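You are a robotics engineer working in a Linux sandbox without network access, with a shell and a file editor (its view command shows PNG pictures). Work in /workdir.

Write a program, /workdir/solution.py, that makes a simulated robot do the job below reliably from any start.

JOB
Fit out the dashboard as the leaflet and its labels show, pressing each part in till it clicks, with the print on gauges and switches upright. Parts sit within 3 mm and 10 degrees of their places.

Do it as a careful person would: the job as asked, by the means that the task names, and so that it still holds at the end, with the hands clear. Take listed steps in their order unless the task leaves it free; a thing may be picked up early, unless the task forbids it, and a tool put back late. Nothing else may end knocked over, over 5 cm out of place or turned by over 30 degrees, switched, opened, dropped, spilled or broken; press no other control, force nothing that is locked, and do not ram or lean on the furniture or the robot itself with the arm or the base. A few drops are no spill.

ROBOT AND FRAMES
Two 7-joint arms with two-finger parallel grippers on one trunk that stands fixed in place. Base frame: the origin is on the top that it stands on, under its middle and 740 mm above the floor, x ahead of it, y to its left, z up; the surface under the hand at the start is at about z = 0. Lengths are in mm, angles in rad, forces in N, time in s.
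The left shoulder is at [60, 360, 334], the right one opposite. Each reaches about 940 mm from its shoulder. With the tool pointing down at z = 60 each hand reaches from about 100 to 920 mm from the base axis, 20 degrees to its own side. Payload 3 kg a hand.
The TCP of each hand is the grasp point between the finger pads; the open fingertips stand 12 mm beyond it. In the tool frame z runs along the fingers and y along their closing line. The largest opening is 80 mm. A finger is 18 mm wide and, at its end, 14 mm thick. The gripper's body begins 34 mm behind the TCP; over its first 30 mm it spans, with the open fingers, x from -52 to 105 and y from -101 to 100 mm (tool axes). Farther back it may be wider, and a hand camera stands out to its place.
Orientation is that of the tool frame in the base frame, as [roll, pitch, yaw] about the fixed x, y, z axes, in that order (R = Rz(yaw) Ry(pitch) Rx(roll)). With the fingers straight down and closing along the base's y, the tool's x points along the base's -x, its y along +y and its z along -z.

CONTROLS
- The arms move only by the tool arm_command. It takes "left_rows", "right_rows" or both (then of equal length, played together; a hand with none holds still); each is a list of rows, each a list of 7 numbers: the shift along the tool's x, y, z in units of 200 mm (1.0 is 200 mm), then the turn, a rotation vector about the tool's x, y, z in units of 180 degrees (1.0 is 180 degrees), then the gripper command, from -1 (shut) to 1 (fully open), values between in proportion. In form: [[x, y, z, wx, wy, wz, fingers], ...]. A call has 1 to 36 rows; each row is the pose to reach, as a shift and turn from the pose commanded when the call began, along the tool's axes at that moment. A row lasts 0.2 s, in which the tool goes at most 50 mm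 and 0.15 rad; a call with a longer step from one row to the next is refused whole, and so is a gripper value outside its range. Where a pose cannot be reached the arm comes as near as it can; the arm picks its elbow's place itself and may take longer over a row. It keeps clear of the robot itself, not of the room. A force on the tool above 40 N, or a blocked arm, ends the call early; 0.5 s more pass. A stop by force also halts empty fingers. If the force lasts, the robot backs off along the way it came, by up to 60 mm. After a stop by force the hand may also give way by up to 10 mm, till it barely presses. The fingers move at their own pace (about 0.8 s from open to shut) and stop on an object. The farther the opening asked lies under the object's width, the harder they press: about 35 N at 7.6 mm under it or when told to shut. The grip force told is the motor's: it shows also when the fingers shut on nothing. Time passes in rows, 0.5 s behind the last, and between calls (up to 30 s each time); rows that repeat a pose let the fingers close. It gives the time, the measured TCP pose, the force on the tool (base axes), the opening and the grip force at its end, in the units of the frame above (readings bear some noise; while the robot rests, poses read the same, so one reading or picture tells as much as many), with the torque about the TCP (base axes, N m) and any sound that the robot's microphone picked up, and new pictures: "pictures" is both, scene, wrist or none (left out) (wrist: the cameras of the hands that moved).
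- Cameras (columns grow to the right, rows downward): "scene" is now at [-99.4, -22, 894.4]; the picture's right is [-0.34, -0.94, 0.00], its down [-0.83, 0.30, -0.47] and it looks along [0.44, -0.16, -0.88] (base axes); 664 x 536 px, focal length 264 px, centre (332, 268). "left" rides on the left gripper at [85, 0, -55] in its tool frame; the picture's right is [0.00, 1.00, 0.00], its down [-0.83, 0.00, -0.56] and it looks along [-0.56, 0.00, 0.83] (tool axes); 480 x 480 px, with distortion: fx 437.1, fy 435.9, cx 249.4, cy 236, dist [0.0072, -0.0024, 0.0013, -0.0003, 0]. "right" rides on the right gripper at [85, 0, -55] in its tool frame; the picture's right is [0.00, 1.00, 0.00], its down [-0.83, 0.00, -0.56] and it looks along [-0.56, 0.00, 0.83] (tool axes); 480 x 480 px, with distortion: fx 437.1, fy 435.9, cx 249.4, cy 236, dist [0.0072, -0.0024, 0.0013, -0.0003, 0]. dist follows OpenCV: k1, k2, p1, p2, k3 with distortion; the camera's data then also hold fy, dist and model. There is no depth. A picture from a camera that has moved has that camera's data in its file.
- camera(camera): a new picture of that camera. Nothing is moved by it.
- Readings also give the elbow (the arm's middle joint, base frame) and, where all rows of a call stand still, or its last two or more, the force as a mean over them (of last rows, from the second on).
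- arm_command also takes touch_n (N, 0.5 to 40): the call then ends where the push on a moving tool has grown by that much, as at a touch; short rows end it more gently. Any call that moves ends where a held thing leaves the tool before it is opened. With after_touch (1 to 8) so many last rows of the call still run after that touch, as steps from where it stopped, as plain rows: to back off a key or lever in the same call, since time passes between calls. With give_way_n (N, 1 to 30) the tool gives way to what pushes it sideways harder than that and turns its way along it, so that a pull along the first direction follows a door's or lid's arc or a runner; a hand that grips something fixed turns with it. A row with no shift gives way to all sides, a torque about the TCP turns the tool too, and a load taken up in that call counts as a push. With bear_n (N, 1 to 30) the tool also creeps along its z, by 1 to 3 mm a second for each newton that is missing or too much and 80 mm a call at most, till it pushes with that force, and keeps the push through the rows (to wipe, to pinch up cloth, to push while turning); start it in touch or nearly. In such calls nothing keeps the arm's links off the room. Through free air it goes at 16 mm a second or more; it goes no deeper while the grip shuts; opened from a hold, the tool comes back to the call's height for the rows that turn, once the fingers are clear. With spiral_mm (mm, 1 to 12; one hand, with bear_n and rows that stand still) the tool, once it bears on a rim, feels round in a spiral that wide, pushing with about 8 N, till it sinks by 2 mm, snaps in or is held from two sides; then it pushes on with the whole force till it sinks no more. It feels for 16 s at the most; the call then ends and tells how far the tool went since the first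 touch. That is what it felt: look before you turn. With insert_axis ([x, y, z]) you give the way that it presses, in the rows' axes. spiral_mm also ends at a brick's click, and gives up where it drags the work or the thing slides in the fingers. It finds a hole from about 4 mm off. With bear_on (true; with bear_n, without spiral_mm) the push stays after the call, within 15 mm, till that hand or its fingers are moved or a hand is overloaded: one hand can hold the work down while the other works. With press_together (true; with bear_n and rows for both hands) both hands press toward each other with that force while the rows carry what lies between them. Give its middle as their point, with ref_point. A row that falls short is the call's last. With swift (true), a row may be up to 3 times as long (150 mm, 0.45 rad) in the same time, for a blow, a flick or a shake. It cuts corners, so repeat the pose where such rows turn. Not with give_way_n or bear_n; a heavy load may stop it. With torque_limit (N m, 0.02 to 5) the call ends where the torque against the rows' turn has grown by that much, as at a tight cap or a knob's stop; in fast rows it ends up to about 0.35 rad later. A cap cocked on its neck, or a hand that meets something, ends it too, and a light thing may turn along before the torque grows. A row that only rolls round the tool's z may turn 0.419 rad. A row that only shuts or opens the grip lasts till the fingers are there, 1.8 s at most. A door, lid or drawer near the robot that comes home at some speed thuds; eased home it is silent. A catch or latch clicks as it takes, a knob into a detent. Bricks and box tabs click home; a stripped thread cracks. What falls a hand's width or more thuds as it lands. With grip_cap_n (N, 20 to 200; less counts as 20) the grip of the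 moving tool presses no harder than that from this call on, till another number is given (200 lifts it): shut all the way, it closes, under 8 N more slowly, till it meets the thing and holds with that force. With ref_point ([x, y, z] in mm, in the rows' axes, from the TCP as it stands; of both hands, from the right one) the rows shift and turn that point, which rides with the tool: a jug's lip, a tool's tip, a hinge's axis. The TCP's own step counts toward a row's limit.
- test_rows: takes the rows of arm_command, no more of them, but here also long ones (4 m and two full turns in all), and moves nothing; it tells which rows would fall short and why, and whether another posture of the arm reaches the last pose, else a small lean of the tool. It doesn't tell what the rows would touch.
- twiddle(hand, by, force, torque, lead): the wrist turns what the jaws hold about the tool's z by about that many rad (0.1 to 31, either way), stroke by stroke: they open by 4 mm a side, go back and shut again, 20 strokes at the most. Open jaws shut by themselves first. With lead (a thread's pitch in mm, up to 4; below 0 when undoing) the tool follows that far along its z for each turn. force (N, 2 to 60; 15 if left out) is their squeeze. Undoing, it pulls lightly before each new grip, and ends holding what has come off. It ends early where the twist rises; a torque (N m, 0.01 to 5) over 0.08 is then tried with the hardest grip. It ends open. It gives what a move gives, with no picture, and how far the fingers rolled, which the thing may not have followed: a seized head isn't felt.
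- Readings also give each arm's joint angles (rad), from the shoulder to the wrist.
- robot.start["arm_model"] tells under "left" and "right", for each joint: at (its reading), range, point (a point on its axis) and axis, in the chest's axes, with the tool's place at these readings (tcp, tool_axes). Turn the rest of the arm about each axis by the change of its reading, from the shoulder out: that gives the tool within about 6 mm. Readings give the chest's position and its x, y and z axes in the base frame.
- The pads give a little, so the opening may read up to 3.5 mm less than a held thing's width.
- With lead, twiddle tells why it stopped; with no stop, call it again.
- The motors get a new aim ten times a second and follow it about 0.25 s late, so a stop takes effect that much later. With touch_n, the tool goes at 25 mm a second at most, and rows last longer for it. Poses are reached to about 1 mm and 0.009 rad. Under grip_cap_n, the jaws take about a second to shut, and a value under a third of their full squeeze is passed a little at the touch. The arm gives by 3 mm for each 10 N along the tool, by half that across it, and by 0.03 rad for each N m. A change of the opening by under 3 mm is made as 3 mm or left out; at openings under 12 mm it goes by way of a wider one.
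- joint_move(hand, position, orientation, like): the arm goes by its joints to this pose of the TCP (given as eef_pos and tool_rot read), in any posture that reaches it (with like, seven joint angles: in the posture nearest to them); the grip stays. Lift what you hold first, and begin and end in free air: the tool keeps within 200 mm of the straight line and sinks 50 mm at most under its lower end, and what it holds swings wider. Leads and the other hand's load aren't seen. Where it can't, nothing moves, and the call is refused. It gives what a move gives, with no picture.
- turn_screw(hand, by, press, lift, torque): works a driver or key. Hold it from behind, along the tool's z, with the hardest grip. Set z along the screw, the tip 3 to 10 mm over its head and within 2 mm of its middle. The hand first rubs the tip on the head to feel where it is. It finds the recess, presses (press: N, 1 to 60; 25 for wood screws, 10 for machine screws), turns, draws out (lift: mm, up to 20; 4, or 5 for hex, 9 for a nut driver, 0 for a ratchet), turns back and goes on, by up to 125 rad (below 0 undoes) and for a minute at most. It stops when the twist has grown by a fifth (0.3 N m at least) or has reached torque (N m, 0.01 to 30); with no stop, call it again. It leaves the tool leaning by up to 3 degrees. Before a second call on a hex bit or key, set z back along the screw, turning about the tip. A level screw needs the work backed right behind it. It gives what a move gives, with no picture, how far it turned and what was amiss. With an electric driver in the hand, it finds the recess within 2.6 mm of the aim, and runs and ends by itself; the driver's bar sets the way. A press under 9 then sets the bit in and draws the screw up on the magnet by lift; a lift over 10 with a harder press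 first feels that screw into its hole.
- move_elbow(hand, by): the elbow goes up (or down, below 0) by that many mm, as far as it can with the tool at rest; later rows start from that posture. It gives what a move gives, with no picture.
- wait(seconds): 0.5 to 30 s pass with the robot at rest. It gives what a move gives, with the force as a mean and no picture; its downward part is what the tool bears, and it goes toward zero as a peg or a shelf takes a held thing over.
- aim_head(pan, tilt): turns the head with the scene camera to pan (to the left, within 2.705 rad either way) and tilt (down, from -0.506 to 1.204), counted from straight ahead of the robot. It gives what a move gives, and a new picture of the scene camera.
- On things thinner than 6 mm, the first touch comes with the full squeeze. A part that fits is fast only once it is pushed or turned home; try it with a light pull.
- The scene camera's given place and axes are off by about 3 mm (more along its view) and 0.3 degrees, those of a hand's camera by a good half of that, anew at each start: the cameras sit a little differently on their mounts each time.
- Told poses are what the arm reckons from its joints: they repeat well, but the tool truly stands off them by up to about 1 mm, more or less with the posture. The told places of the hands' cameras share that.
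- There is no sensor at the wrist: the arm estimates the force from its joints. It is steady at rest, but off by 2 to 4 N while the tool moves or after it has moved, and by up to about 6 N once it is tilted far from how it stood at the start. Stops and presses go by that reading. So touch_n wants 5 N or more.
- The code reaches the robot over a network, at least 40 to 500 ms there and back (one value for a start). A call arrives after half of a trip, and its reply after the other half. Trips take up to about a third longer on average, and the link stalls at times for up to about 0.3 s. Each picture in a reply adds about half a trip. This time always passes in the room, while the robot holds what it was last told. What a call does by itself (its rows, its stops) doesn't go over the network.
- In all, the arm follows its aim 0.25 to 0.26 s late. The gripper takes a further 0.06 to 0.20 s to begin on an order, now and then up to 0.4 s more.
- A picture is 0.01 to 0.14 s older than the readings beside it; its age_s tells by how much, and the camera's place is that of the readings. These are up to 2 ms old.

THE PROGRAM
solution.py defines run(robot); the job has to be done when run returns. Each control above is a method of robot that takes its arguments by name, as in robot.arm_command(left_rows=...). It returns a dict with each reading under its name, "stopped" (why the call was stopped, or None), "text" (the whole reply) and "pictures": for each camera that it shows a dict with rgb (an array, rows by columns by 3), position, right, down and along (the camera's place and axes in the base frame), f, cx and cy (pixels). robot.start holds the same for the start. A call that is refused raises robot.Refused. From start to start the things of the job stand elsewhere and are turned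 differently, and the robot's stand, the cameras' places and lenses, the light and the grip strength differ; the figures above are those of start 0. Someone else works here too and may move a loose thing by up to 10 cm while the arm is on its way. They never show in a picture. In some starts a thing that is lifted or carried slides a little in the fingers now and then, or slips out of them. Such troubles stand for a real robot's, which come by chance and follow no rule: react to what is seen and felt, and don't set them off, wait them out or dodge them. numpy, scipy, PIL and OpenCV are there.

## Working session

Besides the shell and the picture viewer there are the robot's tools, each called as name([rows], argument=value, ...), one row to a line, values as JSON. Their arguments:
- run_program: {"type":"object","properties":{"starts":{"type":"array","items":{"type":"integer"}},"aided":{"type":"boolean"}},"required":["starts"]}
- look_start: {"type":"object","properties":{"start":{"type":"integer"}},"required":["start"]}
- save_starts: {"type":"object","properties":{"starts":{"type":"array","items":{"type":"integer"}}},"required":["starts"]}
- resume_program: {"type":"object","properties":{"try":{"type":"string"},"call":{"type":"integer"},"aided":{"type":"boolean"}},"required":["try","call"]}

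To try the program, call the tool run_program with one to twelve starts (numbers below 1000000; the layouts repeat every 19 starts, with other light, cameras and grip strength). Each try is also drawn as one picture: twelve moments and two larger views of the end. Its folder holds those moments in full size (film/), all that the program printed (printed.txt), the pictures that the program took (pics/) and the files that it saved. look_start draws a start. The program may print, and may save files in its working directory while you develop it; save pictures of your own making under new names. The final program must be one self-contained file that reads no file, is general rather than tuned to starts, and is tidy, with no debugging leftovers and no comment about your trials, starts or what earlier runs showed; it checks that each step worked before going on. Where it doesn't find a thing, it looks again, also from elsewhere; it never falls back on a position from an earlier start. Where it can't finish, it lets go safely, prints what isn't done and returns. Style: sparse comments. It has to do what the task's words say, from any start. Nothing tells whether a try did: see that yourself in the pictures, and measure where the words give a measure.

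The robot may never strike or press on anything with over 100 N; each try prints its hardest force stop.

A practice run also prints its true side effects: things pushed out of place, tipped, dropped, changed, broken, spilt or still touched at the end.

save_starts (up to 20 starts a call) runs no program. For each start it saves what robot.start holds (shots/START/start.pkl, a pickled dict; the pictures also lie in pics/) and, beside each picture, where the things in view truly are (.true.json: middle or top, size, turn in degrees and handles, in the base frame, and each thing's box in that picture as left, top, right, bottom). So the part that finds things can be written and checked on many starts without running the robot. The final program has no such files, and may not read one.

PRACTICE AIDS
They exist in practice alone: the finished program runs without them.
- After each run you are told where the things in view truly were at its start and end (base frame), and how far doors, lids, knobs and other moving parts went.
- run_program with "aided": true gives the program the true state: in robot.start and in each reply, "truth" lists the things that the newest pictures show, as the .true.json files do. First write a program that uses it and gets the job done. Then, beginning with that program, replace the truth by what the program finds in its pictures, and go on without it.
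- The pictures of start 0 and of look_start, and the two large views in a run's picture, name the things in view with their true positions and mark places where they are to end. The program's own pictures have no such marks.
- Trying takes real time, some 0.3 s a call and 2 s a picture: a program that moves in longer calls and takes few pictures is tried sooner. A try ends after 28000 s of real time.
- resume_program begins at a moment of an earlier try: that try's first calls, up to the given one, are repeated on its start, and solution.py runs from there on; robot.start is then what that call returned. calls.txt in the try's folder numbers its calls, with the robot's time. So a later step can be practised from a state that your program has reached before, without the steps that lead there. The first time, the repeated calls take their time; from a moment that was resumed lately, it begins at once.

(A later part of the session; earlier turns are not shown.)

View /workdir/sheet_058_a.png

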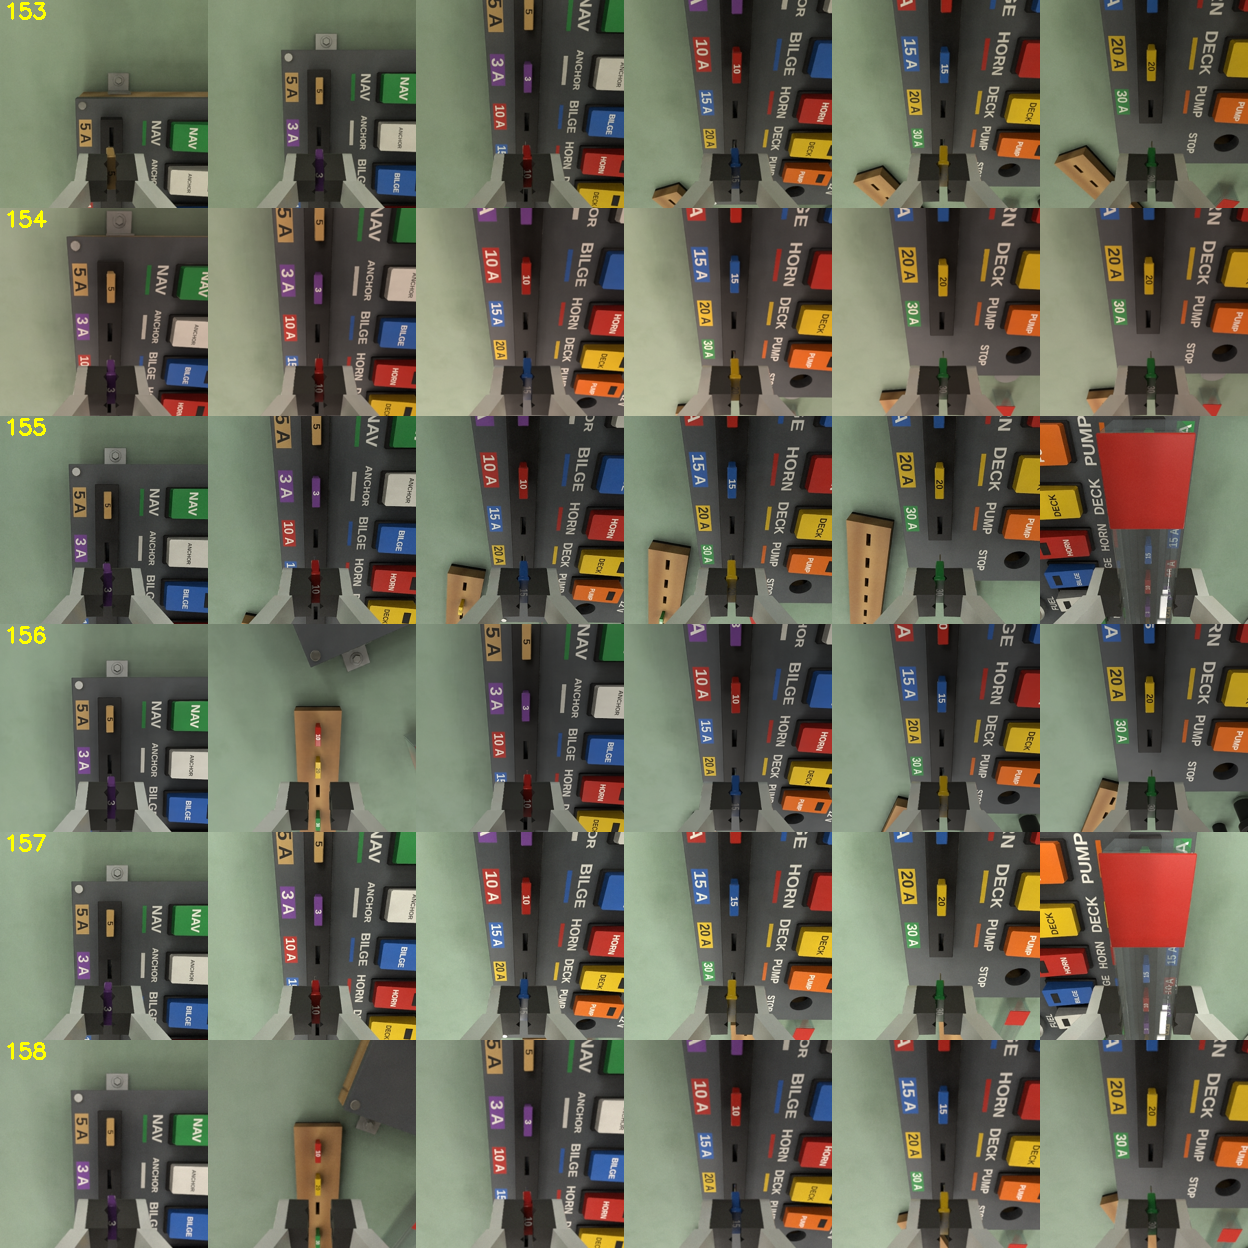

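View /workdir/sheet_058_b.png

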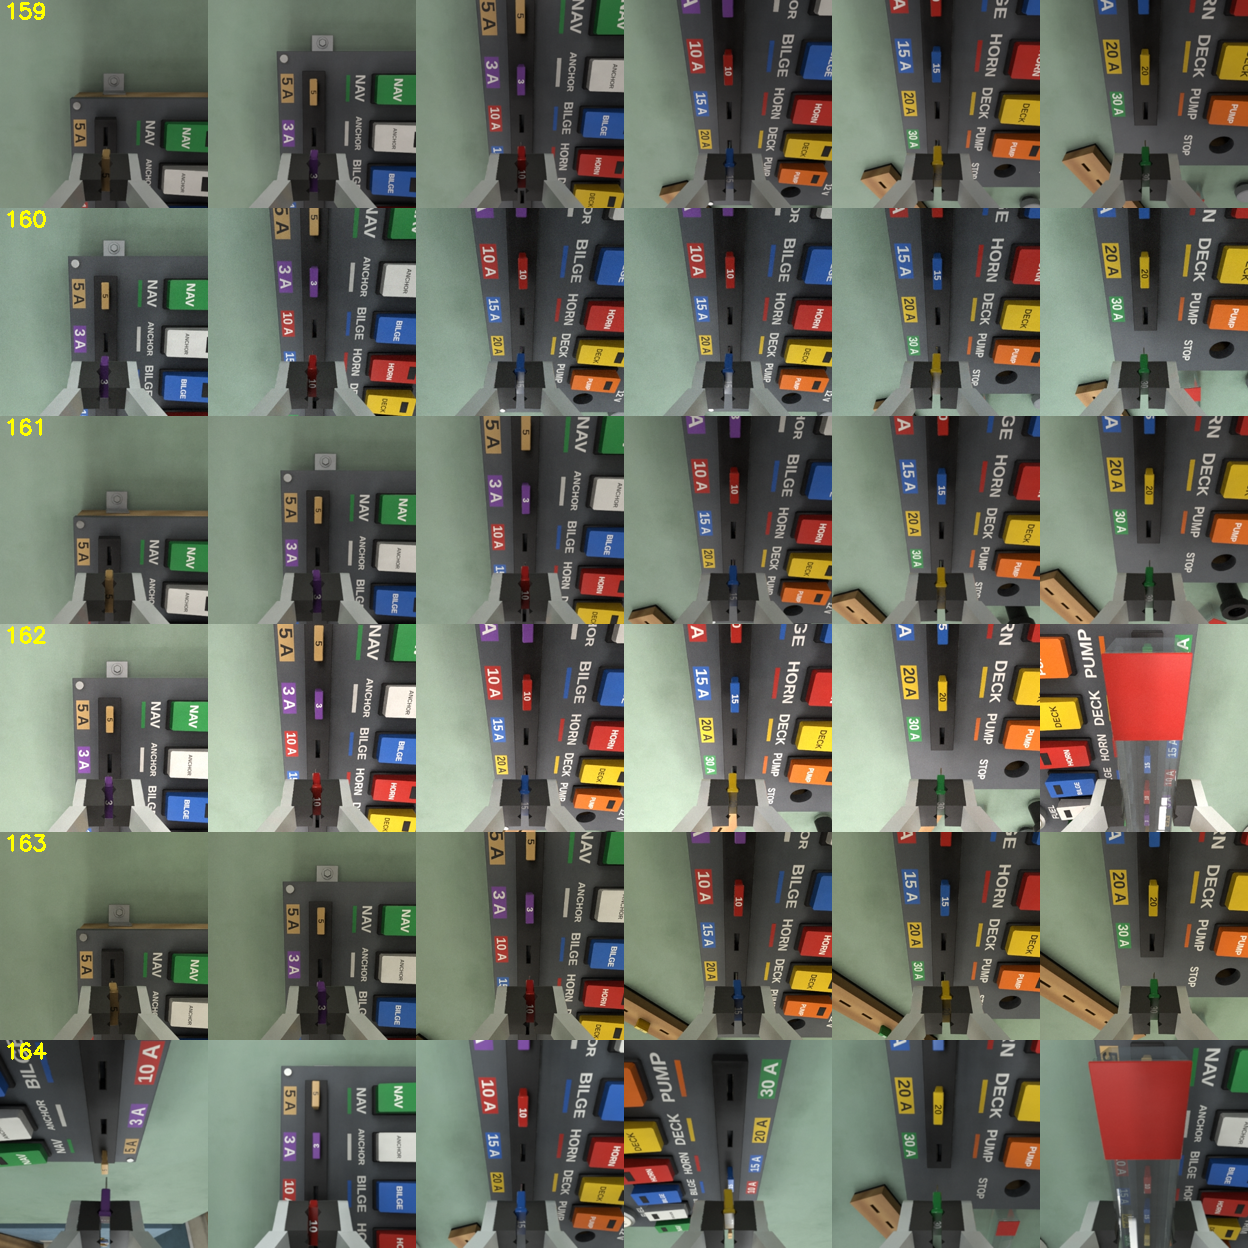

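View /workdir/sheet_058_c.png

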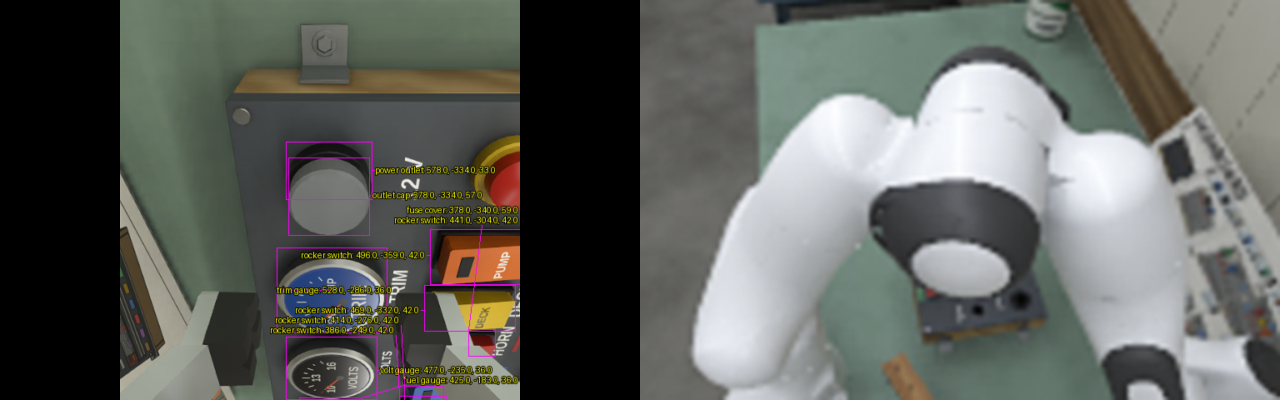

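View /workdir/s163.png

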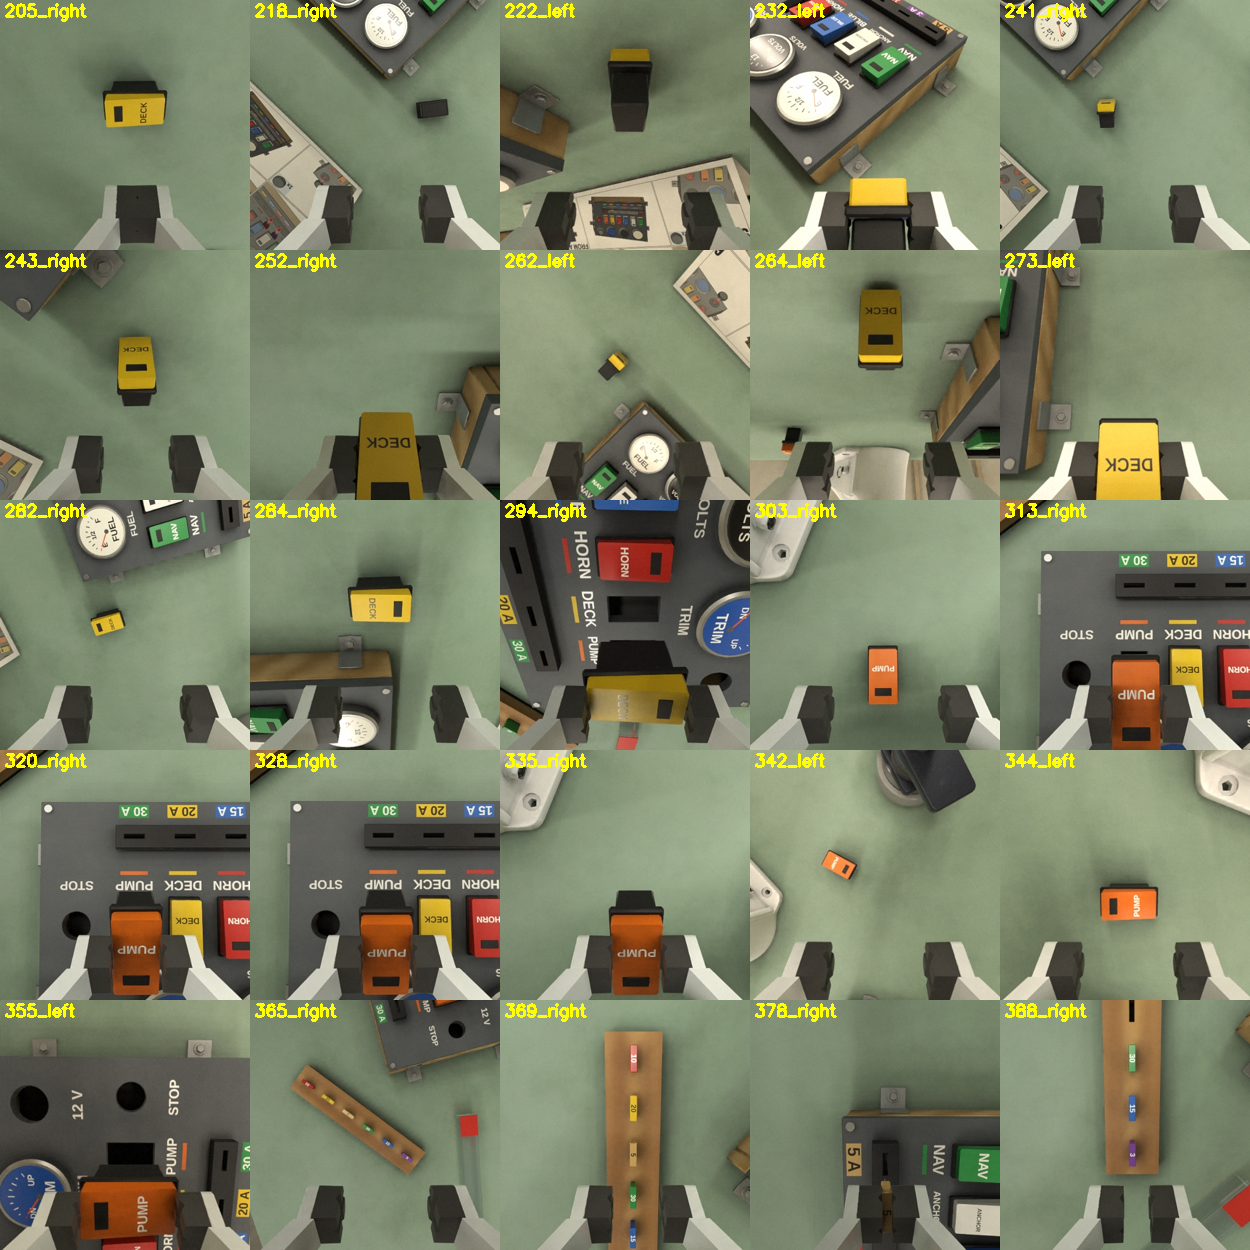

